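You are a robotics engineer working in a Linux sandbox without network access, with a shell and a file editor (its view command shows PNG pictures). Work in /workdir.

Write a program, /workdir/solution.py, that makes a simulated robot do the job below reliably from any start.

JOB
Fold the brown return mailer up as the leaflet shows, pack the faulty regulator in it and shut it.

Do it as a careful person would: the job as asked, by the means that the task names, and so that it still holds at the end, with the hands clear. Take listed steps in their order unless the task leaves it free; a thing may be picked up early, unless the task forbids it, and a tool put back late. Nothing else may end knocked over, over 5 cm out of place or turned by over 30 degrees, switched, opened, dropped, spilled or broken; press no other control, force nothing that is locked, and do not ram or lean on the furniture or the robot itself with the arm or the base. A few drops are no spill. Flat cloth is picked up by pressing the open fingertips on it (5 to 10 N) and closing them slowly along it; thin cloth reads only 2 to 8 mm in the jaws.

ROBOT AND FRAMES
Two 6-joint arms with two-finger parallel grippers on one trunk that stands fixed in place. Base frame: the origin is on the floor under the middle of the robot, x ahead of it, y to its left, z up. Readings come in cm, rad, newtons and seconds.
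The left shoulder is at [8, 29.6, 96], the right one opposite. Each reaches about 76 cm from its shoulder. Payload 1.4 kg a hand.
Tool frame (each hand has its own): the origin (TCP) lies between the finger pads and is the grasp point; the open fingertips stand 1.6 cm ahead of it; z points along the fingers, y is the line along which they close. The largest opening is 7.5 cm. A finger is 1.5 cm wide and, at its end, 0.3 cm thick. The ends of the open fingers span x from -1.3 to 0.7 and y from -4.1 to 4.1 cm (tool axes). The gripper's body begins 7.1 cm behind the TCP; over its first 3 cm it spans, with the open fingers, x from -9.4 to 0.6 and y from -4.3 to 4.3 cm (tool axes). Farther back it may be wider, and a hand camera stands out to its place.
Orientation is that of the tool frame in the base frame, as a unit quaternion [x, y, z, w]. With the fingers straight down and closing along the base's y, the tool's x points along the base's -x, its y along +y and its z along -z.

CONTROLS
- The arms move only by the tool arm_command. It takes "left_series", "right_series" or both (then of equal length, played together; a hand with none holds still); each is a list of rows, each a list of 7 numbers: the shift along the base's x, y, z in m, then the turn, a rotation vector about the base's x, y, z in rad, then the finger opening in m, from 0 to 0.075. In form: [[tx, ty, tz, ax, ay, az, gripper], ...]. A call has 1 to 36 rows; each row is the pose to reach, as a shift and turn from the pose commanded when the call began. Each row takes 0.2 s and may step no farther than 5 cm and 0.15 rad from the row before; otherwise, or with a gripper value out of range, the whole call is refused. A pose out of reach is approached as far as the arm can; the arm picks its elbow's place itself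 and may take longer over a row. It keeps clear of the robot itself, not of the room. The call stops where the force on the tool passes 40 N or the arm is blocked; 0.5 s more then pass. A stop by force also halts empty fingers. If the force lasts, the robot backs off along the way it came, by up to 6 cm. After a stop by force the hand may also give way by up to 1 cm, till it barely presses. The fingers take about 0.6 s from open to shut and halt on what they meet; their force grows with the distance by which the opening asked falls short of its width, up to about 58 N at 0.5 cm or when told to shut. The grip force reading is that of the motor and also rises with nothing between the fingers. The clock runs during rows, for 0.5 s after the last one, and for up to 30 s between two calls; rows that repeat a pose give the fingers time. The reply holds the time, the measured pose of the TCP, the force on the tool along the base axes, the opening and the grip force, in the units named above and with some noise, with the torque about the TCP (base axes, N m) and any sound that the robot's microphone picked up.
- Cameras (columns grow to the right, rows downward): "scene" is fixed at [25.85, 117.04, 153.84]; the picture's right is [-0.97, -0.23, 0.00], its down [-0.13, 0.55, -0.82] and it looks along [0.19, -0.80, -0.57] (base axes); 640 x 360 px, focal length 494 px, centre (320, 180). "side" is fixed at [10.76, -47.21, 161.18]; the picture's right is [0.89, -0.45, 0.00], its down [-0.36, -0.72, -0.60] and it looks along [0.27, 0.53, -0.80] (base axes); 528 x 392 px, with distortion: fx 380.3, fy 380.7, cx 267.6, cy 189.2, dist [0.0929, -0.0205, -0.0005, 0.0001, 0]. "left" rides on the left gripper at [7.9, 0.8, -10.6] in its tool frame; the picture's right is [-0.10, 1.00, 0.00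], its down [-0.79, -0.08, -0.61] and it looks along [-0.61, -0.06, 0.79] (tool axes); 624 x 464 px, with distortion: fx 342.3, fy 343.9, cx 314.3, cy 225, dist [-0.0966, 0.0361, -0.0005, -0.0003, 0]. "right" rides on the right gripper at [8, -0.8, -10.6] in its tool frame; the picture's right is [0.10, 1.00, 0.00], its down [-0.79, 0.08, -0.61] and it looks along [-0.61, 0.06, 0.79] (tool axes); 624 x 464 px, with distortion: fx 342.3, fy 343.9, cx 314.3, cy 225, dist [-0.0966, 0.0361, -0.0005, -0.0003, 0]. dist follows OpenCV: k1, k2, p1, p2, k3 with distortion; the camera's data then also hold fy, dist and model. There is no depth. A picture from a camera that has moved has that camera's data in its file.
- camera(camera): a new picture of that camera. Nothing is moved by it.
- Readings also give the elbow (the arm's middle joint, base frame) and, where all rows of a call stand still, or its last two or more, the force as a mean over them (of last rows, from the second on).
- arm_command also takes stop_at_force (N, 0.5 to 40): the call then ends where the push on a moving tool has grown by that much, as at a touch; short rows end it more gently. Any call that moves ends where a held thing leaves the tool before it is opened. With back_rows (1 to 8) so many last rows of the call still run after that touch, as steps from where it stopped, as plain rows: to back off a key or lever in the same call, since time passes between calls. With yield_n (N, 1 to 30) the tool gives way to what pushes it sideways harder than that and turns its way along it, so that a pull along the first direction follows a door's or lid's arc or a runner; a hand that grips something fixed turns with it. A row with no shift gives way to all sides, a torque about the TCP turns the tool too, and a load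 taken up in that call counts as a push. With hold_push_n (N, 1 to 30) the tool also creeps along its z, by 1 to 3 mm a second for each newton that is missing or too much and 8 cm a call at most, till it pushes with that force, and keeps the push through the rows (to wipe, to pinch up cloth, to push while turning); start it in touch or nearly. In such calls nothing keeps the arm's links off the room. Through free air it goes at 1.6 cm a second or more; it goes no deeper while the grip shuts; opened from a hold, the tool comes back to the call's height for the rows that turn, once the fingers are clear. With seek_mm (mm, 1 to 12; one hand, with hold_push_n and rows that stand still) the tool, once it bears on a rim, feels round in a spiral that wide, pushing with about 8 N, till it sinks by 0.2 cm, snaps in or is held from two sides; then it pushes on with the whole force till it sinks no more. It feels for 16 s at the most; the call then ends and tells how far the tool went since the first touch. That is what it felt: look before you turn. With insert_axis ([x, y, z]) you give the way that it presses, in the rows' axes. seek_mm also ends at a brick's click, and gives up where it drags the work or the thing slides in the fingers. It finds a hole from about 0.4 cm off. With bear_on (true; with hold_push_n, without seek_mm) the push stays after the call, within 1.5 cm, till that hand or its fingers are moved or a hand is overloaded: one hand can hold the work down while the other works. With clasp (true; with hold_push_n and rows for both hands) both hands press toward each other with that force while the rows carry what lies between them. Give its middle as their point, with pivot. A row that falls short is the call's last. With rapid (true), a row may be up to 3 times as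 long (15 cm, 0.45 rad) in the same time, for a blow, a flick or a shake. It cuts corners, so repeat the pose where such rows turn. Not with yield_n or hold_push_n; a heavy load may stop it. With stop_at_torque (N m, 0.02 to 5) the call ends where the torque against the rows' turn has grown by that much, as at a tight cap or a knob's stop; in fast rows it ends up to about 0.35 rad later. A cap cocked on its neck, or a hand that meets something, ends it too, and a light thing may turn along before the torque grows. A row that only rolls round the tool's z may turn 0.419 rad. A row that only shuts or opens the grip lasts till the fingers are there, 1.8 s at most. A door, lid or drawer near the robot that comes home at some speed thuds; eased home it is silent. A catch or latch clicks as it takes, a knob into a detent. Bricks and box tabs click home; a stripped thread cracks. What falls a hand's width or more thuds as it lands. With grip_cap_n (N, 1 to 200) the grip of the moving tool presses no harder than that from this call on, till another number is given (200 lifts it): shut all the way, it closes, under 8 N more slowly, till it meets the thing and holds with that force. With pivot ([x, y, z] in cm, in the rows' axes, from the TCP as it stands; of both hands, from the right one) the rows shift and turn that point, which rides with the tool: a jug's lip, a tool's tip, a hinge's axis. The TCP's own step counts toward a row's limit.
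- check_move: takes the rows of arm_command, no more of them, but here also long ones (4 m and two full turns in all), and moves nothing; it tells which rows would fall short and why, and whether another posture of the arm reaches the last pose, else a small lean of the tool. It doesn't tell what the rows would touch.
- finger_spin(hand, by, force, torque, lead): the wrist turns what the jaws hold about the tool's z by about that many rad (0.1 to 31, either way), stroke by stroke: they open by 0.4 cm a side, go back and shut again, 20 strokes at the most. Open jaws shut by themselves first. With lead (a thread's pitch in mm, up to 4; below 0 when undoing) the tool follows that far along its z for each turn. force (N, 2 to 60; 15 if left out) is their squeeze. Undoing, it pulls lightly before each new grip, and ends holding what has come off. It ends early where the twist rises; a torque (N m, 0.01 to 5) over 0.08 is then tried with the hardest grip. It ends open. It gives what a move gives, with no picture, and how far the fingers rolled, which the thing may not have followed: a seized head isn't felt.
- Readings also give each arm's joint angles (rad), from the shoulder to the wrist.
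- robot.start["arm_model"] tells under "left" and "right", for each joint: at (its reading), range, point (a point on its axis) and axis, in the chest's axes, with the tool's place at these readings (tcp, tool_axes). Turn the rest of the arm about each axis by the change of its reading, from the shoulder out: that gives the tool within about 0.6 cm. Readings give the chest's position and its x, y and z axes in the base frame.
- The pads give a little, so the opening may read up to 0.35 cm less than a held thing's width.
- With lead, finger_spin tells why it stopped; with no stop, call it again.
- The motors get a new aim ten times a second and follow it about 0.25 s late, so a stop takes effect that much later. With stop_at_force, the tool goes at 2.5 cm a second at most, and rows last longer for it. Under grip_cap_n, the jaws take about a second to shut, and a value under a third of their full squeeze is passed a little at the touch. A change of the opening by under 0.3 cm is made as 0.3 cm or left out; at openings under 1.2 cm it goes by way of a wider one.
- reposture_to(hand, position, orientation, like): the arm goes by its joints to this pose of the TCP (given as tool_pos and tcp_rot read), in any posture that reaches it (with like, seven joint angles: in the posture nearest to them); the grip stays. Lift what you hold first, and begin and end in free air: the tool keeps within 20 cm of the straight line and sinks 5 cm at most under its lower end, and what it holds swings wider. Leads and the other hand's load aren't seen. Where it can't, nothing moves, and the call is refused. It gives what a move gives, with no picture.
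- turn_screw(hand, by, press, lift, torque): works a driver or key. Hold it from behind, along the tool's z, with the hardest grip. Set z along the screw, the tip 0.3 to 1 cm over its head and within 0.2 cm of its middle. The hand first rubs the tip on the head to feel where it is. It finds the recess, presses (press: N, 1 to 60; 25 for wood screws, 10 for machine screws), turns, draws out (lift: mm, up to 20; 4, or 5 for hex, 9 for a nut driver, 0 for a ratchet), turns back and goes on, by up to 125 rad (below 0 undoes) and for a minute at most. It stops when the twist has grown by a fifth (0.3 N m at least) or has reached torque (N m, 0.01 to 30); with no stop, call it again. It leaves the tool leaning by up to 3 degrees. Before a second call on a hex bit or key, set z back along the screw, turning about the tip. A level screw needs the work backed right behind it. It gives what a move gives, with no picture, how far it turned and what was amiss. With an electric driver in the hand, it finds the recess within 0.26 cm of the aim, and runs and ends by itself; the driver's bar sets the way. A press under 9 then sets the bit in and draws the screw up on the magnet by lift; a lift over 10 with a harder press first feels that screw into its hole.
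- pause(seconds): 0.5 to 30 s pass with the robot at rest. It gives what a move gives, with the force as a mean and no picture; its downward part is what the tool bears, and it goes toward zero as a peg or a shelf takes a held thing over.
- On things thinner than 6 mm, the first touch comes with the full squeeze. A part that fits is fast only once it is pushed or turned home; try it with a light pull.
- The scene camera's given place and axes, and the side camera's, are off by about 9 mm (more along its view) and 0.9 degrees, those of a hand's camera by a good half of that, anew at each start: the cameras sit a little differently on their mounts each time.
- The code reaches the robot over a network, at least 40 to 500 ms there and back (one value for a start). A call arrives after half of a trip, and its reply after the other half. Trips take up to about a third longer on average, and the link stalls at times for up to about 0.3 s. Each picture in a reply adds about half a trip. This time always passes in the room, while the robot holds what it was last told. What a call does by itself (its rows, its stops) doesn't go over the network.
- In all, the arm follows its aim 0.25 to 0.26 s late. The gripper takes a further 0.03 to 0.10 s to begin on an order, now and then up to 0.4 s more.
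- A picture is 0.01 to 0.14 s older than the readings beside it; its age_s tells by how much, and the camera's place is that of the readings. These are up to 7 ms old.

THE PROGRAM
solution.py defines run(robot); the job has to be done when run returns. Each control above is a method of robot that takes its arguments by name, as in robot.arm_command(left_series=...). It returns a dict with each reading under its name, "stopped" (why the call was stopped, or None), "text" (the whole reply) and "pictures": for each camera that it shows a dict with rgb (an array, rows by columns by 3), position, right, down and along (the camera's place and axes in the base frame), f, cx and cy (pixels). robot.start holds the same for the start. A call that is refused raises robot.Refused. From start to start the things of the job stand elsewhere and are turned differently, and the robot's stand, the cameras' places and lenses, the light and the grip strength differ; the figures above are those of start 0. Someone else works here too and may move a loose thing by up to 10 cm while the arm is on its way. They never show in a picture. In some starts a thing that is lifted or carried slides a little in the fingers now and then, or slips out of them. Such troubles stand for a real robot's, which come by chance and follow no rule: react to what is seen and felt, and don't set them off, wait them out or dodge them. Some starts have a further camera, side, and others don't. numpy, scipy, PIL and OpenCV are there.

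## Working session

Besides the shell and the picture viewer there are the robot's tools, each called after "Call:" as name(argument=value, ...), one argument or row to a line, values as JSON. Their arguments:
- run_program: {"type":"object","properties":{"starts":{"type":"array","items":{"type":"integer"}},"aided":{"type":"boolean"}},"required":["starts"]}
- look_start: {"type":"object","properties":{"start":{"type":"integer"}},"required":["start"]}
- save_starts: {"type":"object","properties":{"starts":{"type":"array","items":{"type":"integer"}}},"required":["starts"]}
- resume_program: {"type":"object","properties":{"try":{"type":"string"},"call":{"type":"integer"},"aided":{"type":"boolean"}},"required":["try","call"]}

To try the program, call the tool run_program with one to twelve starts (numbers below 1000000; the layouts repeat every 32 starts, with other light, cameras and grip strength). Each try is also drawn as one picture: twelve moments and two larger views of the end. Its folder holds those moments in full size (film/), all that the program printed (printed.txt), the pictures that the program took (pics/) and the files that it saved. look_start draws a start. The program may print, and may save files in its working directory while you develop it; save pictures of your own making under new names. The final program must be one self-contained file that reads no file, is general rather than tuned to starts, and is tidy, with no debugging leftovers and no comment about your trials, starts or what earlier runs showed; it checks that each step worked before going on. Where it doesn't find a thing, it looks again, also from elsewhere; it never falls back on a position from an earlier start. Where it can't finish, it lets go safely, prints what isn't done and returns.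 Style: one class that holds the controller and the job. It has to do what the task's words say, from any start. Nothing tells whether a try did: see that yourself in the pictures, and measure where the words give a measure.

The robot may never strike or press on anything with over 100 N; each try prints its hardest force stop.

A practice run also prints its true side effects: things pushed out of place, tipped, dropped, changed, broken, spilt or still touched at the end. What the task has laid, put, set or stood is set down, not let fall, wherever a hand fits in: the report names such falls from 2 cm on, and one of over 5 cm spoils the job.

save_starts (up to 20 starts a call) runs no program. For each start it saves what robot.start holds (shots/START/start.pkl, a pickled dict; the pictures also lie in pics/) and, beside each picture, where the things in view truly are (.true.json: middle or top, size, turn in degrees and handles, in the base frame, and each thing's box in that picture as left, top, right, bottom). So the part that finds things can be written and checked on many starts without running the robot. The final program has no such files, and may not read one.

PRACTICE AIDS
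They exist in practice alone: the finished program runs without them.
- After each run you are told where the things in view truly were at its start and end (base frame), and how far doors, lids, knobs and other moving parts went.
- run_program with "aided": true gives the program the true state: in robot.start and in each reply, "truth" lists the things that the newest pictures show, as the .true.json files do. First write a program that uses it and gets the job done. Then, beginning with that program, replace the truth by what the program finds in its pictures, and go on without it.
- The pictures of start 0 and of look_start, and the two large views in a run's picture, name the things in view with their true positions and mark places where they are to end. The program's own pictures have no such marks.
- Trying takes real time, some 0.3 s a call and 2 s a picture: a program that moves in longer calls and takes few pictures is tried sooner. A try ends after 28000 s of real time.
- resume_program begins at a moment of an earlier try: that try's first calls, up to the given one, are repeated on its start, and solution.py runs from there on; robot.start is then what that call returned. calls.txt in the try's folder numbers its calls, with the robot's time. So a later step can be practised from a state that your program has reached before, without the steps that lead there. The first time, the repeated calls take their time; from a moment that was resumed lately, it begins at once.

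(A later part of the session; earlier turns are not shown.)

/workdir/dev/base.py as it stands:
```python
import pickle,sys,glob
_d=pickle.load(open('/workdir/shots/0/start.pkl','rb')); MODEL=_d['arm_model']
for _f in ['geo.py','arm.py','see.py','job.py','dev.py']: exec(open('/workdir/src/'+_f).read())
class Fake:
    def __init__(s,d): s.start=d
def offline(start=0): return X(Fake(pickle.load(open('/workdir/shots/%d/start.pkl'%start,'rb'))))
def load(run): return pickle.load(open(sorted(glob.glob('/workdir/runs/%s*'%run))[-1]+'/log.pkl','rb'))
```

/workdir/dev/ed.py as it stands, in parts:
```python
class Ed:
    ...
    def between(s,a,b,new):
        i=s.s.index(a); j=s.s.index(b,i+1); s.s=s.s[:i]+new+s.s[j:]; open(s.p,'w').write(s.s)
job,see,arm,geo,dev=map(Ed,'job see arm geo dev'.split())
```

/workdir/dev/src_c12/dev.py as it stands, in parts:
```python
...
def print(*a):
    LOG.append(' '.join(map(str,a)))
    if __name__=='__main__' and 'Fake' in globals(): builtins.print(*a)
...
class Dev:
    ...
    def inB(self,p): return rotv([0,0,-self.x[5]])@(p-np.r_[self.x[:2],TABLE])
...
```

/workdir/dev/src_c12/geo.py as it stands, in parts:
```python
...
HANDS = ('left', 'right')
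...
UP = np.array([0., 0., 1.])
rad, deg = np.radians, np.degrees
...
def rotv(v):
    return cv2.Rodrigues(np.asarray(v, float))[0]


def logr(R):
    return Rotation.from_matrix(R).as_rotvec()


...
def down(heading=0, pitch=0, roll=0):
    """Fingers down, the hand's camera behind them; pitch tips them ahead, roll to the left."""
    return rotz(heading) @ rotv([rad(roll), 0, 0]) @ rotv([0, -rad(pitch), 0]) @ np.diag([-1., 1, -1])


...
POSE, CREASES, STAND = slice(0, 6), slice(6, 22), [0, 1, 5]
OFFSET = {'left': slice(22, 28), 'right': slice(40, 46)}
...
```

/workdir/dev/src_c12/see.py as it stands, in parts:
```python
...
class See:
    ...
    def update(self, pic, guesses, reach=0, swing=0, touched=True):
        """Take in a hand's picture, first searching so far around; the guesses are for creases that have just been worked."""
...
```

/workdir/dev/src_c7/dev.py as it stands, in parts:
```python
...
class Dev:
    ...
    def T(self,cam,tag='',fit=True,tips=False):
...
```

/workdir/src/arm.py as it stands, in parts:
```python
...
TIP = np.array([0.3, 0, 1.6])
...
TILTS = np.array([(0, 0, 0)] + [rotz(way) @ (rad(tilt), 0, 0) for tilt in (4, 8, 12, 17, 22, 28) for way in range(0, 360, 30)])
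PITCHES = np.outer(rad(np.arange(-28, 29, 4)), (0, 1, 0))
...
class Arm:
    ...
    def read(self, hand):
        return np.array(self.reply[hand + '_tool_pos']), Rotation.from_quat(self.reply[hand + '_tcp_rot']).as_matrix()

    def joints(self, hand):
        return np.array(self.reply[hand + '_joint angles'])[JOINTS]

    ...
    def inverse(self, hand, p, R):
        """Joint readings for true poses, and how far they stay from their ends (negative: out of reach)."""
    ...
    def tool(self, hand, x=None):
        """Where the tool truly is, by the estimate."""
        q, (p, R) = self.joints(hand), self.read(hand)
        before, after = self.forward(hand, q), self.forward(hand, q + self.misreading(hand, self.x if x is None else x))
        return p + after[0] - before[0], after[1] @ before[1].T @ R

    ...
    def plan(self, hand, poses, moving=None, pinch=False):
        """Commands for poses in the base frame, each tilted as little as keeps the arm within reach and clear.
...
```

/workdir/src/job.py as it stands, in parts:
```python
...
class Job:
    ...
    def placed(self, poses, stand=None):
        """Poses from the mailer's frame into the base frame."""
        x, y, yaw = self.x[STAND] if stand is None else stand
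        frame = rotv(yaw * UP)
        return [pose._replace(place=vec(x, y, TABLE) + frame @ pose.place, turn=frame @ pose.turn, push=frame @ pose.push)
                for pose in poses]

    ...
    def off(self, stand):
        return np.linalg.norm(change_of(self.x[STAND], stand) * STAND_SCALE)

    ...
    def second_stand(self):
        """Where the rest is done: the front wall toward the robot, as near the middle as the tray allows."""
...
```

View /workdir/dev/m.png

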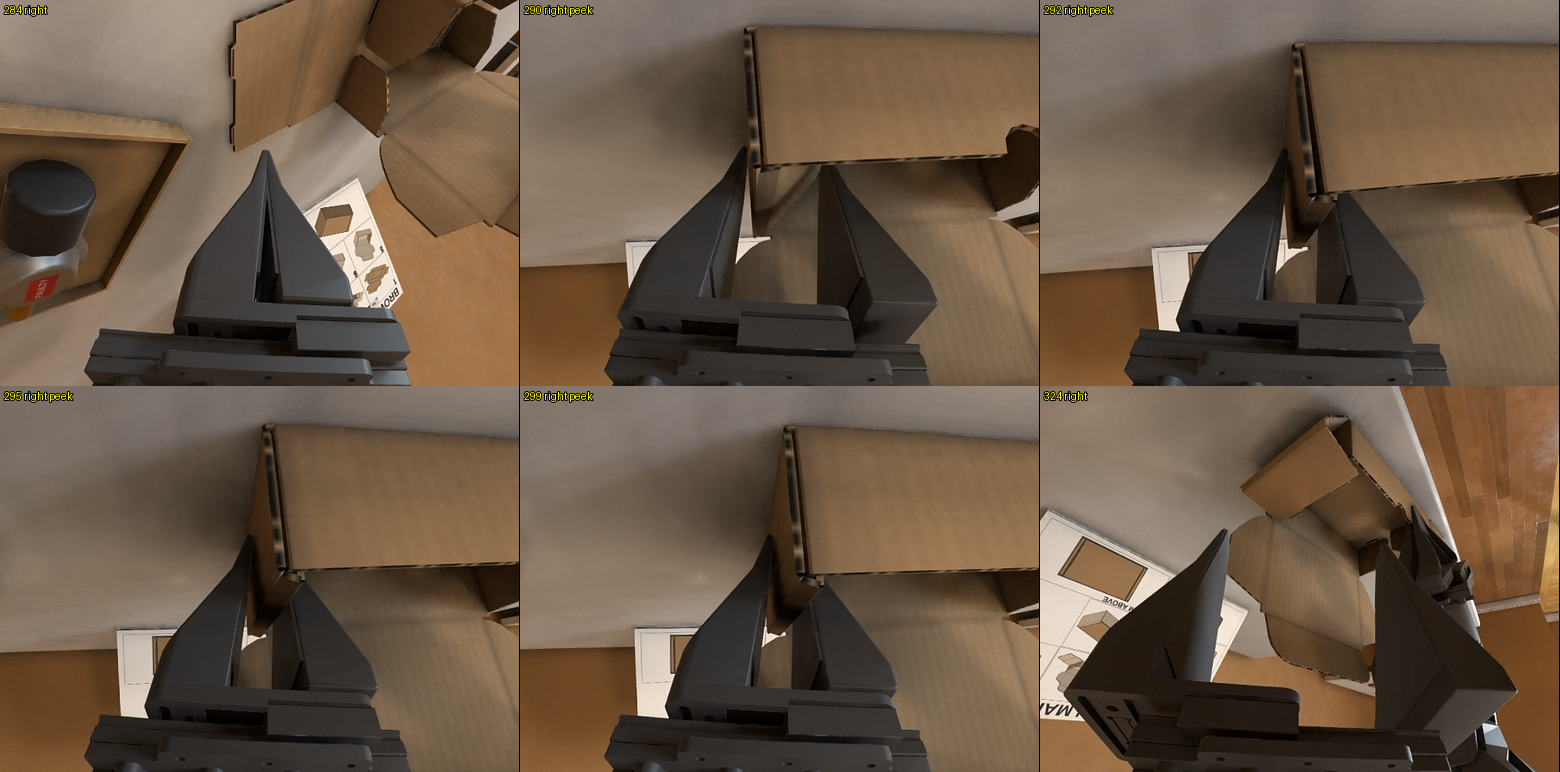

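```bash
cd /workdir && cat > dev/t8.py <<'E'
exec(open('/workdir/dev/base.py').read())
for run in sys.argv[1:]:
    L=load(run); c=offline(0); k=0
    for e in L:
        if e['kind']=='move' and 'roll_in' in e['stack'][:3] and e['stack'][0]=='go':
            c.__dict__.update(pickle.loads(e['state'])); c.reply={**c.reply,**e['r']}
            if c.stage!=12 or c.attempt: continue
            p,R=c.tool('right'); k+=1
            if k<4 or k>10: continue
            a=c.aim['right'][0]-c.read('right')[0]
            builtins.print(run[-7:],e['n'],'tip',c.inB(p+R@TIP).round(2),'z',(rotv([0,0,-c.x[5]])@R[:,2]).round(2),'lag',(rotv([0,0,-c.x[5]])@a).round(1),'w',e['r']['right_width'],c.opening['right'],'gf',e['r']['right_grip_force'],'hold',e['r']['left_grip_force'],e['r']['left_width'],'q',deg(c.joints('right')).round())
E
python3 dev/t8.py 094_start47 094_start46 094_start52 094_start55
```

```text
start47 288 tip [ 7.71 -1.09  2.8 ] z [-0.13  0.53 -0.84] lag [-0.1 -0.2 -0.6] w 3.69 3.7 gf 1.0 hold 54.1 0.22 q [ 54.  75.  32.  44. 106.  44.]
start47 291 tip [ 8.73 -0.86  1.88] z [-0.15  0.54 -0.83] lag [ 0.3 -0.4 -0.5] w 1.67 0.8 gf 35.6 hold 54.3 0.22 q [ 53.  70.  45.  35. 106.  43.]
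start47 293 tip [ 9.25 -1.26  2.41] z [-0.13  0.53 -0.84] lag [-0.2 -0.   0.6] w 1.27 0.8 gf 50.4 hold 53.7 0.22 q [ 54.  70.  43.  38. 106.  43.]
start47 294 tip [ 9.63 -1.51  1.81] z [-0.12  0.53 -0.84] lag [ 0.9 -1.5 -1.8] w 1.24 0.8 gf 32.6 hold 54.2 0.22 q [ 54.  70.  46.  37. 106.  43.]
start47 296 tip [ 9.61 -1.49  1.57] z [-0.12  0.53 -0.84] lag [ 1.  -1.7 -2.3] w 1.21 0.8 gf 31.1 hold 54.1 0.22 q [ 54.  70.  45.  37. 107.  42.]
start47 298 tip [ 9.73 -1.51  1.37] z [-0.11  0.53 -0.84] lag [ 1.  -1.8 -2.8] w 1.21 0.8 gf 30.6 hold 54.0 0.22 q [ 54.  70.  45.  37. 107.  42.]
start47 300 tip [ 9.93 -1.7   1.85] z [-0.1   0.52 -0.85] lag [-0.8  0.4  1.1] w 1.18 0.7 gf 54.3 hold 54.1 0.22 q [ 54.  70.  44.  39. 107.  42.]
start46 254 tip [ 7.54 -1.09  2.52] z [-0.01  0.42 -0.91] lag [ 0.  -0.2 -0.3] w 3.72 3.7 gf 0.7 hold 53.8 0.21 q [ 44.  51.  77.  32. 105.  40.]
start46 257 tip [ 8.98 -0.92  1.67] z [-0.    0.42 -0.91] lag [ 0.  -0.3 -0.3] w 0.87 0.8 gf 39.6 hold 54.0 0.21 q [ 43.  51.  80.  29. 105.  38.]
start46 259 tip [ 9.2  -1.53  2.4 ] z [ 0.    0.4  -0.92] lag [-0.2  0.2  0.6] w 0.9 0.8 gf 10.2 hold 54.2 0.21 q [ 43.  50.  80.  32. 104.  39.]
start46 260 tip [ 9.46 -1.8   1.59] z [ 0.01  0.39 -0.92] lag [ 0.3 -0.8 -0.6] w 0.93 0.8 gf 12.1 hold 54.1 0.21 q [ 43.  50.  81.  31. 104.  39.]
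start46 262 tip [ 9.36 -1.84  1.22] z [ 0.01  0.39 -0.92] lag [ 0.5 -0.9 -0.9] w 0.93 0.8 gf 11.5 hold 54.0 0.21 q [ 43.  51.  81.  30. 105.  39.]
start52 262 tip [ 7.56 -1.16  2.69] z [-0.01  0.41 -0.91] lag [-0.  -0.1 -0.5] w 3.7 3.7 gf 0.6 hold 55.2 0.22 q [ 46.  50.  79.  29. 103.  40.]
start52 265 tip [ 9.06 -0.98  1.78] z [ 0.    0.42 -0.91] lag [-0.  -0.3 -0.5] w 0.92 0.8 gf 10.4 hold 55.5 0.22 q [ 45.  49.  83.  26. 104.  38.]
start52 267 tip [ 9.1  -1.22  2.67] z [ 0.    0.41 -0.91] lag [-0.1 -0.1  0.3] w 0.88 0.8 gf 32.3 hold 54.6 0.22 q [ 45.  48.  82.  28. 103.  39.]
start55 254 tip [ 7.3  -1.    2.74] z [ 0.    0.48 -0.88] lag [ 0.3 -0.3 -0.5] w 3.72 3.7 gf 0.9 hold 54.7 0.22 q [ 54.  70.  39.  47. 113.  45.]
start55 257 tip [ 8.82 -0.82  2.07] z [ 0.01  0.49 -0.87] lag [ 0.2 -0.4 -0.8] w 0.87 0.8 gf 23.0 hold 54.8 0.22 q [ 53.  66.  49.  41. 113.  45.]
start55 259 tip [ 8.96 -1.23  2.67] z [ 0.01  0.47 -0.88] lag [ 0.1 -0.1  0.3] w 0.9 0.8 gf 8.4 hold 55.6 0.22 q [ 53.  66.  48.  44. 112.  45.]
start55 260 tip [ 9.08 -1.46  1.9 ] z [ 0.01  0.47 -0.88] lag [ 0.8 -1.2 -1.4] w 0.93 0.8 gf 9.6 hold 54.9 0.22 q [ 53.  66.  50.  42. 112.  45.]
```

```bash
cd /workdir && sed -n '424,521p;646,856p' src/job.py
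```

```text
    def front_grip(self, hand, a, pitch, reach=2.0, opening=0.0, press=0.0):
        """The front wall between the fingers, the hand leaning to its own side."""
        s = -1 if hand == 'left' else 1
        R, t = self.panel('front', front=a)
        turn = R @ self.panel('front', front=90)[0].T @ down(90 + s * 90, pitch)
        return Pose(R @ (s * 3.5, -5.645 - reach, 0) + t, turn, opening, push=-press * UP)

    def check_pinch(self, hand):
        print('   pinch', self.reply[hand + '_width'])  # DEV
        if not 0.08 < self.reply[hand + '_width'] < 1.2:
            raise Hitch('the fingers did not take the card')

    def carried(self, pose, goal):
        """The poses by which a hand that holds the mailer so lifts it to another stand."""
        change = change_of(self.x[STAND], goal)
        change[:2] = change[:2] @ rotv(self.x[5] * UP)[:2, :2]
        lifted = [self.placed([shifted(pose, 0, 0, 0.8)], share * change)[0] for share in np.linspace(0, 1, 14)]
        return [shifted(pose, 0, 0, -TABLE) for pose in lifted + self.placed([pose], change)]

    def hold_tuck(self, hand):
        """Pinch the top of the upright lid, and take the mailer back to its first stand if it has strayed."""
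        goal = self.first_stand()

        def poses():
            way = [self.flap_grip('L', 'tuck', (2, 24), 15, self.angle('tuck'), out, opening)
                   for out, opening in ((8, 5), (4, 5), (0, 5), (0, 0), (0, 0), (0, 0))]
            return way + (self.carried(way[-1], goal) if self.off(goal) > 3.5 else [])
        way = self.approach(hand, poses, 'floor', True)
        self.move(hand, *way[:5], step=1.5)
        self.check_pinch(hand)
        if way[5:]:
            self.expect(STAND, goal, (0.7, 0.7, rad(3)))
            self.move(hand, *way[5:], step=1.5, turn=0.08, carrying=True)

    def tipped(self, holder, pivot, axis, angle, lift=0.3):
        """The holder's command that tips the mailer about this line on the table."""
        (p, R), turn = self.aim[holder], rotv(rad(angle) * rotv(self.x[5] * UP) @ axis)
        return self.at(*pivot) + turn @ (p - self.at(*pivot)) + lift * UP, turn @ R, None

    def raise_front_wall(self):
        """Tip the mailer back by its lid, slide one finger under the front wall, pinch that and turn it past upright."""
        holder, hand = HANDS

        def pose(a, reach=2.3, opening=0.0, press=0.0):
            return self.front_grip('left', a, 32, reach, opening, press)

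        def poses():
            pinch = pose(40)
            low = pinch._replace(place=vec(-3.5, -8.6, 1.0), opening=6.5, point=finger(-1, 6.5))
            way = [shifted(low, 0, -4.5, 4), shifted(low, 0, -4, 0.2), low]
            way += [Pose(low.place + (pinch.place - low.place) * k, low.turn, 6.5 * (1 - k), finger(-1, 6.5 * (1 - k))) for k in np.linspace(0.2, 1, 5)]
            way += [pinch] * 3 + [pose(a, press=5) for a in np.linspace(45, 98, 9)]
            return way + [pose(a) for a in (90, 75, 60)] + [pose(60, opening=3.5)] * 3 + [pose(60, 9, 3.5)]
        self.hold_tuck(holder)
        outside, under, *way = self.approach(hand, poses, 'front', True)
        held = *self.aim[holder], None
        self.go({holder: [self.tipped(holder, (0, 5.8, 0), (-1, 0, 0), (30 + self.attempt) * (self.angle('front') < 20), 0.6)], hand: [outside]}, step=1)
        self.move(hand, under, step=1)
        self.peek(hand)  # DEV
        self.move(holder, held, step=1)
        self.release(holder)
        self.move(hand, *way[:-16], step=1.5)
        self.check_pinch(hand)
        self.park(holder)
        self.move(hand, *way[-16:-7], step=1.5)
        self.wait(12)
        self.peek(hand)  # DEV
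        self.move(hand, *way[-7:], step=1.5)
        self.look(hand, front=57)

    def hold_front(self, hand, pitch=25):
        """Pinch the front wall, set it upright and press the mailer on the table at its second stand."""
        if self.holder == hand:
            return
        self.release(other_hand(hand))
        self.park(other_hand(hand))
        goal = self.second_stand()

        def poses():
            rest, wide = max(self.angle('front'), 62), np.interp(self.angle('front'), [45, 58, 85], [5.2, 4, 3.2])
            way = [self.front_grip(hand, rest, pitch, *grip) for grip in ((10, wide), (6, wide), (2, wide), (2, 0), (2, 0), (2, 0))]
            way += [self.front_grip(hand, a, pitch, press=press) for a, press in zip(np.linspace(rest, 91, 5), np.linspace(4, 14, 5))]
            if self.off(goal) < 3:
                return way
            moved = self.carried(self.front_grip(hand, 91, pitch), goal)
            return way[:-2] + moved + [moved[-1]._replace(push=way[-1].push)]
        way = self.approach(hand, poses, 'front' if self.off(goal) < 3 else 'floor', True)
        self.move(hand, *way[:5], step=1.5)
        self.check_pinch(hand)
        self.holder = hand
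        if self.off(goal) >= 3:
            self.expect(STAND, goal, (0.7, 0.7, rad(3)))
        self.expect(crease('front'), rad(91), rad(2))
        self.move(hand, *way[5:], step=1.5, turn=0.08, carrying=True)
        self.overview(other_hand(hand))

    # ---- ears and side walls


    def regulator_in_mailer(self):
        x, y, turn = change_of(self.x[STAND], self.regulator)
        return np.r_[vec(x, y) @ rotv(self.x[5] * UP)[:2, :2], wrap(2 * deg(turn)) / 2]

    def packed(self):
        return (np.abs(self.regulator_in_mailer() - (0, 0.4, 0)) < (1.8, 1.9, 35)).all()

    def regulator_grips(self, hand):
        """Poses for taking the regulator across its round body and for setting it down, chosen for their reach and room."""
        def grips(turned, skew, twist, pitch):
            return (Pose(vec(*self.regulator[:2], TABLE + 1.3), down(deg(self.regulator[2]) + turned + skew, pitch), 7.5),
                    Pose(vec(0, -0.3, 1.17), down(180 + skew - twist, pitch)))

        def rating(choice):
            take, put = grips(*choice)
            poses = [take, backed_off(take, 6), *self.placed([put, shifted(put, 0, -1, 6.5)])]
            q, margin = self.inverse(hand, np.array([p.place - p.turn @ TIP for p in poses]), np.array([p.turn for p in poses]))
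            hand_gap, wrist_gap = (self.clearance(hand, q[2:], 6.5, skip).min() for skip in (FINGER_ENDS, WHOLE_HAND))
            reach = np.interp(margin.min(), [-1, 0.14, 0.3], [-2.3, 0, 0.02])
            return reach + 0.15 * min(hand_gap, 1) + 0.06 * min(wrist_gap, 3) - 0.004 * choice[2]
        return grips(*max(lattice([0, 180], [-25, -12, 0, 12, 25], [0, 10, 20], [20, 30, 40]), key=rating))

    def pack(self, hand='right'):
        self.withdraw()
        self.overview(hand)
        self.find_regulator()
        if self.packed():
            return
        for _ in range(3):
            take, put = self.regulator_grips(hand)
            self.travel(hand, self.plan(hand, [shifted(take, 0, 0, 8)], None, True)[0])
            found = self.find_label(self.picture(hand))
            print('   label', found, self.regulator)  # DEV
            if found is not None and np.linalg.norm(found[:2] - self.regulator[:2]) < 1.2:
                break
            self.find_regulator()
        else:
            raise Hitch('the regulator keeps moving')
        del self.obstacles['regulator']
        over = shifted(put, 0, -1, 6.5)
        outside = [over._replace(place=vec(17, -1.3, height)) for height in (4.3, 7.7)] + [over]
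        inside = (np.abs(self.regulator_in_mailer()[:2]) < (9, 5.6)).all()
        poses = [shifted(take, 0, 0, height) for height in (3, 0)] + [shifted(take, 0, 0, 1 if inside else 3)._replace(opening=0)]
        poses += self.placed(([] if inside else outside) + [shifted(put, 0, 0, 2), put._replace(push=-4 * UP), over])
        near, at, *way, laid, clear = self.plan(hand, poses, None, True)
        self.move(hand, near, at, at, step=1.5)
        self.move(hand, *[(None, None, 0)] * 4)
        print('   grip', self.reply[hand + '_width'])  # DEV
        if not 4.5 < self.reply[hand + '_width'] < 5.6:
            raise Hitch('the fingers did not take the regulator by its body')
        self.move(hand, *way, carrying=True, step=2.5, turn=0.1)
        self.peek(hand)  # DEV
        self.move(hand, laid, laid, step=0.6, carrying=True)
        p, R = self.read(hand)
        self.move(hand, *[(p, R, 6.6)] * 4, (p + 2 * UP, R, 6.6), (*clear[:2], 6.6), step=1.5)
        self.regulator = self.x[STAND]
        self.find_regulator()
        del self.obstacles['regulator']

    # ---- the lid

    def flap_grip(self, side, name, point, pitch, a, out=0.0, opening=0.0):
        """One of the lid's flaps between the fingers, which come from the side."""
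        s, (R, t) = SIDE[side], self.panel(name, **{name: a})
        turn = R @ self.panel(name, back=90, lid=0, **{name: 0})[0].T @ down(90 + s * 90, pitch)
        return backed_off(Pose(R @ (s * point[0], point[1], 0) + t, turn, opening), out)

    def fold_tuck(self, side='R', turned=84):
        """Turn the flap in a pinch as far as the wrist goes, then press it on with the outer finger."""
        hand, s, peak = WORKER[side], SIDE[side], 122 + 4 * self.attempt

        def grip(*where):
            return self.flap_grip(side, 'tuck', (4.5, 24.7), 80, *where)

        def press(a, opening=3.2, force=0.0):
            R, t = self.panel('tuck', tuck=a)
            return Pose(R @ (s * 5.5, 24.8, -CARD / 2) + t, grip(turned).turn, opening, vec(0.7, -s * opening / 2, 0.6), force * R[:, 2])

        def poses():
            rest = min(self.angle('tuck'), turned)
            way = [grip(rest, out, opening) for out, opening in ((8, 4), (4, 4), (0, 4), (0, 0), (0, 0), (0, 0))]
            way += [grip(a)._replace(push=vec(0, 2, -2)) for a in np.linspace(rest + 8, turned, 8)]
            way += [press(turned + 2 * opening, opening, 8) for opening in np.linspace(1.2, 3.2, 5)]
            way += [press(a, force=8) for a in np.linspace(turned + 12, peak, 6)]
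            return way + [press(108, force=5), press(90, force=3), press(60), backed_off(press(60), 6)]
        self.hold_front(other_hand(hand), 45)
        way = self.approach(hand, poses, 'lid', True)
        self.move(hand, *way[:5], step=2)
        self.check_pinch(hand)
        self.move(hand, *way[5:-4], step=2)
        self.insist(hand, *self.placed([press(peak)]))
        self.wait(8)
        self.peek(hand)  # DEV
        self.move(hand, *way[-4:], step=2)
        self.overview(hand, (0, 3, 12), tuck=68, lid=self.angle('lid'))

    def start_wing(self, side, peak=72):
        hand, name = WORKER[side], 'wing' + side

        def grip(*where):
            return self.flap_grip(side, name, (10.0, 16.6), 60, *where)

        def poses():
            rest = max(self.angle(name), 15)
            way = [grip(rest, out, opening) for out, opening in ((8, 4.5), (4, 4.5), (0, 4.5), (0, 0), (0, 0), (0, 0))]
            way += [grip(a) for a in np.r_[np.linspace(rest, peak, 8), np.linspace(peak, 42, 5)]]
            return way + [grip(42, 0, 3)] * 3 + [grip(42, 6, 3)]
        self.hold_front(other_hand(hand), 35)
        way = self.approach(hand, poses, 'lid', True)
        self.move(hand, *way[:5], step=2)
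        self.check_pinch(hand)
        self.move(hand, *way[5:-9], step=2)
        self.wait(10)
        self.move(hand, *way[-9:], step=2)
        self.look(hand, **{name: 40}, lid=self.angle('lid'))

    def fold_wing(self, side):
        """Slide the open fingers over wing and lid from the side, so that one finger backs the lid."""
        hand, s, name, peak = WORKER[side], SIDE[side], 'wing' + side, 154 + 3 * self.attempt
        turn = down(90 + s * 90, 70)

        def pose(a, behind=0.0, slack=0.0, force=0.0):
            R, t = self.panel(name, **{name: a})
            lid, origin = self.panel('lid')
            place = R @ (s * np.interp(a, [55, 85, 95, 125], [11.7, 11.1, 11.1, 11.7]), 16.0, -CARD / 2 - behind) + t
            opening = min((place - origin) @ lid[:, 2] + CARD / 2 + slack, 7.5)
            return Pose(place, turn, opening, vec(0.3, s * opening / 2, 1.6), force * R[:, 2] * (1, a < 90, 1))

        def poses():
            rest = self.angle(name)
            begin, end = pose(rest, 0.8, 2.5), pose(75, 0, 1.5)
            way = [backed_off(begin, 5), begin]
            way += [pose(a, 0, np.interp(a, [45, 90, 105, 135], [2, 1.2, 1.1, 0]), np.interp(a - rest, [0, 35], [2, 6]))
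                    for a in np.linspace(rest, peak, 24)]
            return way + [pose(130, 0, 0.4), pose(105, 0, 1), end, backed_off(end, 6)]
        self.hold_front(other_hand(hand), 35)
        way = self.approach(hand, poses, 'lid')
        self.move(hand, *way[:-4])
        self.wait(10)
        self.peek(hand)  # DEV
        self.move(hand, *way[-4:])
        self.overview(hand, (s * 6, 3, 10), **{name: 90}, lid=self.angle('lid'))

    def back_stop(self, side):
        """Set the fingers on the table against the back wall, to keep the mailer from sliding."""
        hand, s = WORKER[side], SIDE[side]
        touch = Pose(vec(s * 5.5, 5.6, 0), down(90 + s * 5, 3, s * 48), push=-4 * UP)
        away, against = (shifted(touch, 0, *by)._replace(push=0 * UP) for by in ((2, 1), (0, 0.8)))
        way = self.approach(hand, lambda: [backed_off(away, 8), away, against, touch, touch, touch._replace(push=-22 * UP)], 'back')
        self.move(hand, *way, step=1)

    def reopen_lid(self, side):
        """Push the tuck of a lid that hangs half shut in by its edge, which curls the one and raises the other."""
        hand, s = WORKER[side], SIDE[side]

        def pose(lid, tuck, ahead=0.0):
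            edge = self.on_panel('tuck', (3, 26.6, 0), lid=lid, tuck=tuck)
            return Pose(edge - (0, 0.3 + ahead, 1), down(90 + s * 90, 20, -s * max(lid + tuck - 150, 0)))

        def poses():
            lid, tuck = self.angle('lid'), self.angle('tuck')
            begin, end = pose(lid, tuck, 1.5), pose(24, 68, 1)
            way = [*map(pose, np.linspace(lid, 40, 10), np.linspace(tuck, 130, 10)), *map(pose, np.linspace(34, -8, 8), [130] * 8)]
            return [backed_off(begin, 5), begin, *way, pose(10, 100), end, backed_off(end, 5)]
        way = self.approach(hand, poses, 'lid')
        self.move(hand, *way[:-3], step=1.5)
        self.wait(10)
        self.peek(hand)  # DEV
        self.move(hand, *way[-3:], step=1.5)
        self.overview(hand, lid=28, tuck=66)

    def shut_lid(self, side='L', x=4.5):
        """Swing the lid down, one finger on it and the other guiding the tuck in behind the front wall."""
        hand, s = WORKER[side], SIDE[side]

        def pose(lid, tuck, slack=0.0, force=0.0):
            turn = down(90 + s * 90, 20, -s * np.clip(lid + tuck / 2 - 86, 0, 38))
            R, t = self.panel('lid', lid=lid)
            front, closing = self.on_panel('tuck', (x, np.interp(lid, [40, 57], [25.7, 25.1]), -CARD / 2), lid=lid, tuck=tuck), -s * turn[:, 1]
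            opening = min(((R @ (x, 21.92, -CARD / 2) + t - front) @ R[:, 2]) / (closing @ R[:, 2]) + slack, 7.5)
            return Pose(front, turn, opening, finger(s, opening), -force * UP)

        def on_lid(a, lean, force):
            return Pose(self.on_panel('lid', (x, 19.6, -CARD / 2), lid=a), down(90 + s * 90, 20, -s * lean), 5.0, finger(-s, 5.0), -force * UP)

        def poses():
            lid, tuck, guided = self.angle('lid'), self.angle('tuck'), 124 + 3 * self.attempt
            way = [pose(lid, tuck, 1.5)]
            way += [pose(np.interp(k, [0, 9, 16], [lid, max(lid, 24), 57]), np.interp(k, [0, 3, 9, 14], [tuck, 92, 120, guided]),
                         np.interp(k, [0, 3, 9], [1.5, 0.8, 0])) for k in range(1, 17)]
            way += [pose(*step) for step in ((61, guided), (65, guided), (69, guided - 2, 0, 1), (72, 112, 0, 2))]
            way = [on_lid(lid - 3, 20, 0)] if lid > 66 else way
            way.insert(0, shifted(way[0], 0, 0, 4))
            return way + [on_lid(*step) for step in ((75, 20, 2), (78, 14, 4), (82, 8, 5), (86, 3, 6), (90, 0, 8), (91, 0, 12))]
        self.withdraw()
        self.back_stop('R' if side == 'L' else 'L')
        if 40 < self.angle('lid') <= 66:
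            self.reopen_lid(side)
        way = self.approach(hand, poses, 'lid')
        self.move(hand, *way[:-8], step=1.5); self.peek(hand); self.move(hand, *way[-8:-6], step=1.5); self.peek(hand); way = way[-6:]  # DEV
        self.move(hand, *way, step=1.5)
        self.wait(10)
        self.peek(hand)  # DEV
        self.expect(crease('lid'), rad(90), rad(3))
        self.expect(crease('tuck'), rad(90), rad(1))
        for each in (hand, other_hand(hand)):
            self.lift_off(each)
        self.park(other_hand(hand))
        self.wait(10)
        self.take_stock('lid', 'tuck')
```

```bash
cd /workdir && cat > dev/pl.py <<'E'
"""pl.py RUN CALL expr: show the plan's joints for the job's step, from the logged state"""
exec(open('/workdir/dev/base.py').read())
e=[e for e in load(sys.argv[1]) if e['n']==int(sys.argv[2])][0]
c=offline(0); c.__dict__.update(pickle.loads(e['state'])); c.reply={**c.reply,**e['r']}
class Stop(Exception): pass
def approach(hand,make,moving=None,pinch=False,**o):
    P=c.placed(make())
    place, turn, opening, point, push = (np.array(column) for column in zip(*P))
    for t in (PITCHES if pinch else TILTS[:1]):
        R=turn@rotv(t); q,m=c.inverse(hand,place-(R@point[...,None])[...,0],R); i=m.argmin()
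        builtins.print(deg(t).round(),'margin %.2f'%m[i],i,len(P),deg(q[i]).round())
    try:
        W=c.plan(hand,P,moving,pinch); builtins.print('planned',c.planned)
        if len(sys.argv)>4:
            for pose,(p,R,g) in zip(P,W):
                q,m=c.inverse(hand,p,R); builtins.print(c.inB(pose.place).round(1),deg(q).round(),round(float(m),2),deg(logr(pose.turn.T@R)).round())
    except Hitch as h: builtins.print(h)
    raise Stop
c.approach=approach; c.hold_front=lambda *h:None; c.square_back_wall=lambda s:None
builtins.print('stand',c.x[STAND]*(1,1,57.3),'goal',c.second_stand()*(1,1,57.3),'edge',c.edge,[deg(c.x[OFFSET[h]]).round(1) for h in HANDS])
try: eval('c.'+sys.argv[3])
except Stop: pass
E
python3 dev/pl.py 094_start63 344 'fold_tuck()'; python3 dev/pl.py 094_start47 284 'roll_in("R")' v | awk 'NR<5 || NR%3==0'
```

```text
stand [ 43.21   9.78 -87.69] goal [ 42.    11.   -84.01] edge 28.0 [array([ 2.4, -0.3,  0.3, -1.4,  0.3, -1.3]), array([-2.5,  1.7, -1.5,  6.1,  0.6, -2.8])]
[ -0. -28.  -0.] margin -1.15 28 29 [ 17.  78.  56. 154.   6.  77.]
[ -0. -24.  -0.] margin -1.43 28 29 [ 17.  75.  72. 170.   2.  48.]
[ -0. -20.  -0.] margin -0.75 0 29 [  14.   57.   99. -131.   11.   41.]
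[ -0. -16.  -0.] margin -0.39 0 29 [  14.   49.  108. -110.    9.   20.]
[ -0. -12.  -0.] margin -0.01 28 29 [ 19.  44. 126. -88.  12. -77.]
[-0. -8. -0.] margin 0.01 24 29 [ 28.  51. 120. -87.  25. -79.]
[-0. -4. -0.] margin 0.01 24 29 [ 29.  50. 123. -87.  30. -80.]
[0. 0. 0.] margin 0.01 24 29 [ 31.  49. 125. -88.  35. -81.]
[0. 4. 0.] margin 0.00 24 29 [ 32.  48. 127. -88.  41. -81.]
[0. 8. 0.] margin -0.00 24 29 [ 34.  47. 129. -88.  46. -81.]
[ 0. 12.  0.] margin -0.01 24 29 [ 36.  46. 130. -88.  52. -82.]
[ 0. 16.  0.] margin -0.01 24 29 [ 38.  45. 131. -88.  58. -82.]
[ 0. 20.  0.] margin -0.00 24 29 [ 39.  44. 132. -88.  64. -82.]
[ 0. 24.  0.] margin 0.01 24 29 [ 41.  44. 133. -88.  70. -82.]
[ 0. 28.  0.] margin 0.01 28 29 [ 36.  33. 144. -87.  68. -82.]
out of reach
stand [ 42.9   27.92 -79.19] goal [ 39.5   27.   -80.76] edge 32.0 [array([-0.3, -0.1,  0.3,  0.6, -0. , -2.6]), array([ 0.8,  0.2, -0.2, -0.7, -0.1, -1.3])]
[0. 0. 0.] margin -0.76 29 41 [ 55.  84.  14.  65. 107.  44.]
planned (np.float64(12.000000000000002), np.float64(0.09642295924397715), np.float64(0.03117912903135811))
[22.  -1.3  5.2] [30. 46. 95.  2. 66. 41.] 1.11 [9. 1. 0.]
[19.3 -1.3  1.2] [32. 53. 95. -9. 65. 46.] 1.09 [5. 0. 1.]
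[18.5 -1.3  3.9] [ 32.  50.  96. -12.  62.  48.] 1.04 [ 0. -0.  2.]
[16.6 -1.3  6.3] [34. 48. 94. -8. 63. 50.] 1.07 [ 0. -0.  2.]
[14.3 -1.3  7.7] [38. 48. 86.  3. 70. 49.] 1.19 [ 0. -0.  2.]
[11.9 -1.3  8.8] [42. 50. 76. 16. 77. 47.] 1.04 [ 0. -0.  2.]
[ 9.3 -1.3  9.1] [45. 55. 62. 29. 84. 46.] 0.64 [0. 0. 2.]
[ 6.9 -1.3  8.1] [49. 66. 42. 44. 91. 46.] 0.21 [1. 1. 2.]
[ 6.  -1.3  6.6] [49. 64. 50. 36. 93. 46.] 0.36 [-0. -1.  2.]
[ 5.6 -1.3  4.7] [ 52.  71.  39.  43. 101.  45.] 0.17 [-2. -3.  3.]
[ 7.6 -1.3  2.2] [ 54.  75.  34.  43. 106.  45.] 0.1 [-7. -7.  6.]
[ 8.3 -1.3  1.1] [ 53.  73.  40.  39. 106.  45.] 0.19 [-7. -7.  6.]
[ 9.  -1.3  1.3] [ 53.  70.  45.  36. 106.  44.] 0.27 [-7. -7.  6.]
[ 9.  -1.3  2.2] [ 53.  71.  45.  41. 105.  44.] 0.27 [-4. -3.  4.]
```

```bash
cd /workdir && python3 - <<'E'
exec(open('/workdir/dev/ed.py').read())
arm("""PITCHES = np.outer(rad(np.arange(-28, 29, 4)), (0, 1, 0))
Pose = namedtuple('Pose', 'place turn opening point push', defaults=(0.0, TIP, np.zeros(3)))""",
"""PINCH_TILTS = rad([(x, y, z) for y in range(-28, 29, 4) for x, z in ((0, 0), (6, 0), (-6, 0), (0, 6), (0, -6))])
# Where a point of the tool is to be, the force that it is to give there, and whether the pads must keep their plane.
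Pose = namedtuple('Pose', 'place turn opening point push square', defaults=(0.0, TIP, np.zeros(3), False))""")
arm("""        A pinch keeps one tilt throughout, and that in the plane of the pads.
""","""        A pinch keeps one tilt in the plane of the pads throughout, and leaves that plane only for want of reach.
""")
arm("""place, turn, opening, point, push = (np.array(column) for column in zip(*poses))
        tilts = PITCHES if pinch else TILTS
""","""place, turn, opening, point, push, square = (np.array(column) for column in zip(*poses))
        tilts = PINCH_TILTS if pinch else TILTS @ rotv(self.x[5] * UP).T
""")
arm.between("        cost = deg(np.linalg.norm(tilts, axis=1)) ** 2 / 30","        for i in range(len(poses) - 1, 0, -1):","""        askew = deg(np.linalg.norm(R[..., 1] - turn[:, None, :, 1], axis=-1)) * (square | pinch)[:, None]
        cost = deg(np.linalg.norm(tilts, axis=1)) ** 2 / 30 + 1.5 * askew ** 2 + 8 * np.maximum(1 - gap, 0) ** 2
        cost += 400 * np.maximum(0.12 - margin, 0) + 5000 * np.maximum(0.035 - margin, 0)
        change = deg(tilts[:, None] - tilts) ** 2 @ (0.25, 1000 if pinch else 0.25, 0.25)
""")
job("down(90, 24, 0), opening, push=-force * UP)","down(90, 24, 0), opening, push=-force * UP, square=True)")
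job("""        goal = self.second_stand()

        def poses():
            rest, wide""","""        goal, within = self.second_stand(), 1.2 if self.attempt else 2.4

        def poses():
            rest, wide""")
job("if self.off(goal) < 3:\n                return way","if self.off(goal) < within:\n                return way")
job("'front' if self.off(goal) < 3 else 'floor'","'front' if self.off(goal) < within else 'floor'")
job("if self.off(goal) >= 3:","if self.off(goal) >= within:")
E
cat dev/ed.py | head -20; sed -n '/def plan/,/# ---- free paths/p' src/arm.py | sed -n '7,22p'; sed -i 's/place, turn, opening, point, push =/place, turn, opening, point, push, _ =/; s/PITCHES if pinch/PINCH_TILTS[::5] if pinch/' dev/pl.py
python3 dev/pl.py 094_start63 344 'fold_tuck()' v | tail -31 | awk 'NR<3 || NR%3==0'; python3 dev/pl.py 094_start47 284 'roll_in("R")' v | awk 'NR<5 || NR>24 && NR%3==0'; cat dev/dryall.py
```

```text
class Ed:
    def __init__(s,f): s.p='/workdir/src/'+f+'.py'; s.s=open(s.p).read()
    def __call__(s,a,b):
        assert s.s.count(a)==1,(s.s.count(a),a); s.s=s.s.replace(a,b); open(s.p,'w').write(s.s)
    def between(s,a,b,new):
        i=s.s.index(a); j=s.s.index(b,i+1); s.s=s.s[:i]+new+s.s[j:]; open(s.p,'w').write(s.s)
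job,see,arm,geo,dev=map(Ed,'job see arm geo dev'.split())
        place, turn, opening, point, push, square = (np.array(column) for column in zip(*poses))
        tilts = PINCH_TILTS if pinch else TILTS @ rotv(self.x[5] * UP).T
        R = Rotation.from_rotvec(tilts).as_matrix()
        R = turn[:, None] @ R if pinch else R @ turn[:, None]
        q, margin = self.inverse(hand, place[:, None] - (R @ point[:, None, :, None])[..., 0], R)
        gap = self.clearance(hand, q.reshape(-1, 6), opening.max(), FINGER_ENDS, moving).reshape(margin.shape)
        askew = deg(np.linalg.norm(R[..., 1] - turn[:, None, :, 1], axis=-1)) * (square | pinch)[:, None]
        cost = deg(np.linalg.norm(tilts, axis=1)) ** 2 / 30 + 1.5 * askew ** 2 + 8 * np.maximum(1 - gap, 0) ** 2
        cost += 400 * np.maximum(0.12 - margin, 0) + 5000 * np.maximum(0.035 - margin, 0)
        change = deg(tilts[:, None] - tilts) ** 2 @ (0.25, 1000 if pinch else 0.25, 0.25)
        for i in range(len(poses) - 1, 0, -1):
            cost[i - 1] += (cost[i] + change).min(1)
        chosen = [cost[0].argmin()]
        for row in cost[1:]:
            chosen.append((row + change[chosen[-1]]).argmin())
        picked = np.arange(len(poses)), chosen
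[ 0. 28.  0.] margin 0.01 28 29 [ 36.  33. 144. -87.  68. -82.]
planned (np.float64(7.211102550927978), np.float64(0.03525042213316443), np.float64(4.858530508665167))
[12.4  5.  20.3] [ 18.  27. 113. -40.  13. -37.] 0.19 [-2. -7. -4.]
[ 4.5  5.4 19. ] [ 28.  34. 108. -51.  22. -27.] 0.35 [-1. -7. -4.]
[ 4.5  5.1 18.9] [ 29.  34. 112. -55.  25. -34.] 0.39 [-0. -7. -3.]
[ 4.5  4.2 18.2] [ 30.  34. 121. -68.  28. -52.] 0.35 [ 1. -7. -2.]
[ 4.5  3.7 17.2] [ 31.  39. 125. -82.  29. -71.] 0.1 [ 2. -7. -2.]
[ 5.5  3.5 16.8] [ 32.  44. 127. -85.  29. -76.] 0.04 [-0. -7.  3.]
[ 5.5  3.5 16.6] [ 32.  45. 127. -87.  29. -76.] 0.02 [-0. -7.  4.]
[ 5.5  3.5 15.8] [ 31.  40. 126. -70.  30. -86.] 0.31 [-6. -5.  3.]
[ 5.5  3.8 15.1] [ 31.  42. 125. -72.  31. -86.] 0.28 [-5. -5.  2.]
[ 5.5  4.  18.1] [ 32.  42. 125. -89.  29. -77.] -0.01 [ 3. -8. -3.]
stand [ 42.9   27.92 -79.19] goal [ 39.5   27.   -80.76] edge 32.0 [array([-0.3, -0.1,  0.3,  0.6, -0. , -2.6]), array([ 0.8,  0.2, -0.2, -0.7, -0.1, -1.3])]
[0. 0. 0.] margin -0.76 29 41 [ 55.  84.  14.  65. 107.  44.]
   plan right outerR tilt 17 margin 0.09 gap -0.1 31 41
planned (np.float64(17.0), np.float64(0.08880916791560889), np.float64(-0.08982074424323017))
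[ 6.2 -1.3  7.1] [50. 64. 48. 37. 95. 45.] 0.33 [ 2. -2.  1.]
[ 5.6 -1.3  5.4] [ 53.  69.  42.  42. 104.  44.] 0.21 [ 2. -6. -0.]
[ 5.8 -1.3  3.4] [ 57.  74.  36.  44. 120.  43.] 0.12 [  4. -15.   0.]
[ 8.1 -1.3  1.1] [ 57.  75.  39.  38. 120.  43.] 0.16 [  1. -17.   2.]
[ 8.7 -1.3  1.3] [ 57.  73.  43.  36. 120.  43.] 0.23 [  1. -17.   2.]
[ 9.  -1.3  3. ] [ 57.  70.  44.  37. 119.  42.] 0.25 [  1. -17.   2.]
[ 9.  -1.3  1.1] [ 57.  73.  46.  38. 117.  42.] 0.29 [  3. -11.  -1.]
"""offline dry run of the whole job with ideal physics: reach, clearance, strokes"""
exec(open('/workdir/dev/base.py').read())
import json,io,contextlib,time,os
class Refused(Exception): pass
Fake.Refused=Refused
class Dry(X):
    adrift=property(lambda s:set(),lambda s,v:None)
    def note(s,*a,**k): pass
    def restate(s): pass
    def wait(s,t): pass
    def check_pinch(s,h): pass
    def insist(s,*a): pass
    def picture(s,h): return None
    def find_label(s,p): return s.regulator
    def calibrate(s,v): pass
    def look(s,h,**g):
        for k,v in g.items(): s.x[crease(k)]=rad(v)
    def overview(s,h,target=(0,2,5),**g):
        s.look(h,**g); s.look_from_afar(h,s.at(*target),32)
    def take_stock(s,*n): s.look_from_afar(WORKER.get(n[0][-1],"left"),s.at(*s.on_panel(n[0],CORNERS[PANEL[n[0]]].mean(0)*(1,1,0))),32)
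    def find_mailer(s,*g,**k): 
        if s.tray is None: s.err=np.abs(change_of(s.x[STAND],s.true)*(1,1,57.3)); s.x[STAND]=s.true
    def find_regulator(s):
        if s.regulator is None: s.regulator=s.reg
        s.look_from_afar('right',vec(*s.regulator[:2],77),22,pitch=-8)
        s.obstacles['regulator']=vec(*s.regulator[:2]-4,TABLE),vec(*s.regulator[:2]+4,TABLE+3.8)
    def drag(s,c,**k):
        X.drag(s,c); s.strokes+=1; s.minroom=min(s.minroom,s.room(s.x[STAND],OUTLINE))
    def go(s,ways,**k):
        for h,w in ways.items():
            rows=s.rows(h,w,3,.13); p,R,g=rows[-1]; s.aim[h]=p,R; s.opening[h]=g
            q=s.inverse(h,p,R)[0]+s.x[OFFSET[h]]
            s.reply=dict(s.reply); s.reply[h+'_tool_pos']=p; s.reply[h+'_tcp_rot']=Rotation.from_matrix(R).as_quat(); s.reply[h+'_joint angles']=np.insert(q,2,0); s.reply[h+'_width']=5.08 if g==0 and sys._getframe(2).f_code.co_name=='pack' else g
            s.clicks=2
    def plan(s,h,poses,moving=None,*a,**k):
        f=sys._getframe(1); f=f.f_back if f.f_code.co_name=='approach' else f
        try: return X.plan(s,h,poses,moving,*a,**k)
        finally:
            key=f.f_code.co_name+str(f.f_locals.get('name',f.f_locals.get('side','')))+h[0]
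            s.worst[key]=s.planned
def dry(n):
    c=Dry(Fake(pickle.load(open('/workdir/shots/%d/start.pkl'%n,'rb'))))
    T={t['name']:t for f in glob.glob('/workdir/shots/%d/**/*.true.json'%n,recursive=True) for t in (lambda d:d if isinstance(d,list) else d['things'])(json.load(open(f)))}
    m,r=T['brown return mailer'],T['faulty regulator']
    c.true=vec(*m['centre'][:2],rad(m['yaw'])); c.reg=vec(*r['centre'][:2],rad(r['yaw'])); c.strokes=0; c.minroom=99; c.worst={}
    return c
if __name__=='__main__':
  for n in map(int,sys.argv[1:]):
    c=dry(n); out=io.StringIO(); t=time.time()
    with contextlib.redirect_stdout(out): c.do_job()
    out.write('\n'.join(LOG)); LOG.clear(); L=out.getvalue().split('\n'); open('/workdir/dev/dry%d.txt'%n,'w').write(out.getvalue())
    print(n,'err',c.err.round(),'e%.0f'%c.edge,'A',c.first_stand()[:2],'B',c.second_stand()*(1,1,57.3),'str',c.strokes,'room %.1f'%c.minroom,'%.0fs'%(time.time()-t),[l for l in L if l.startswith('Not done')],
          ' '.join('%s:%.0f/%.2f/%.1f'%(k,*v) for k,v in c.worst.items() if v[0]>17 or v[1]<.05 or v[2]<-1 or 'roll' in k))
```

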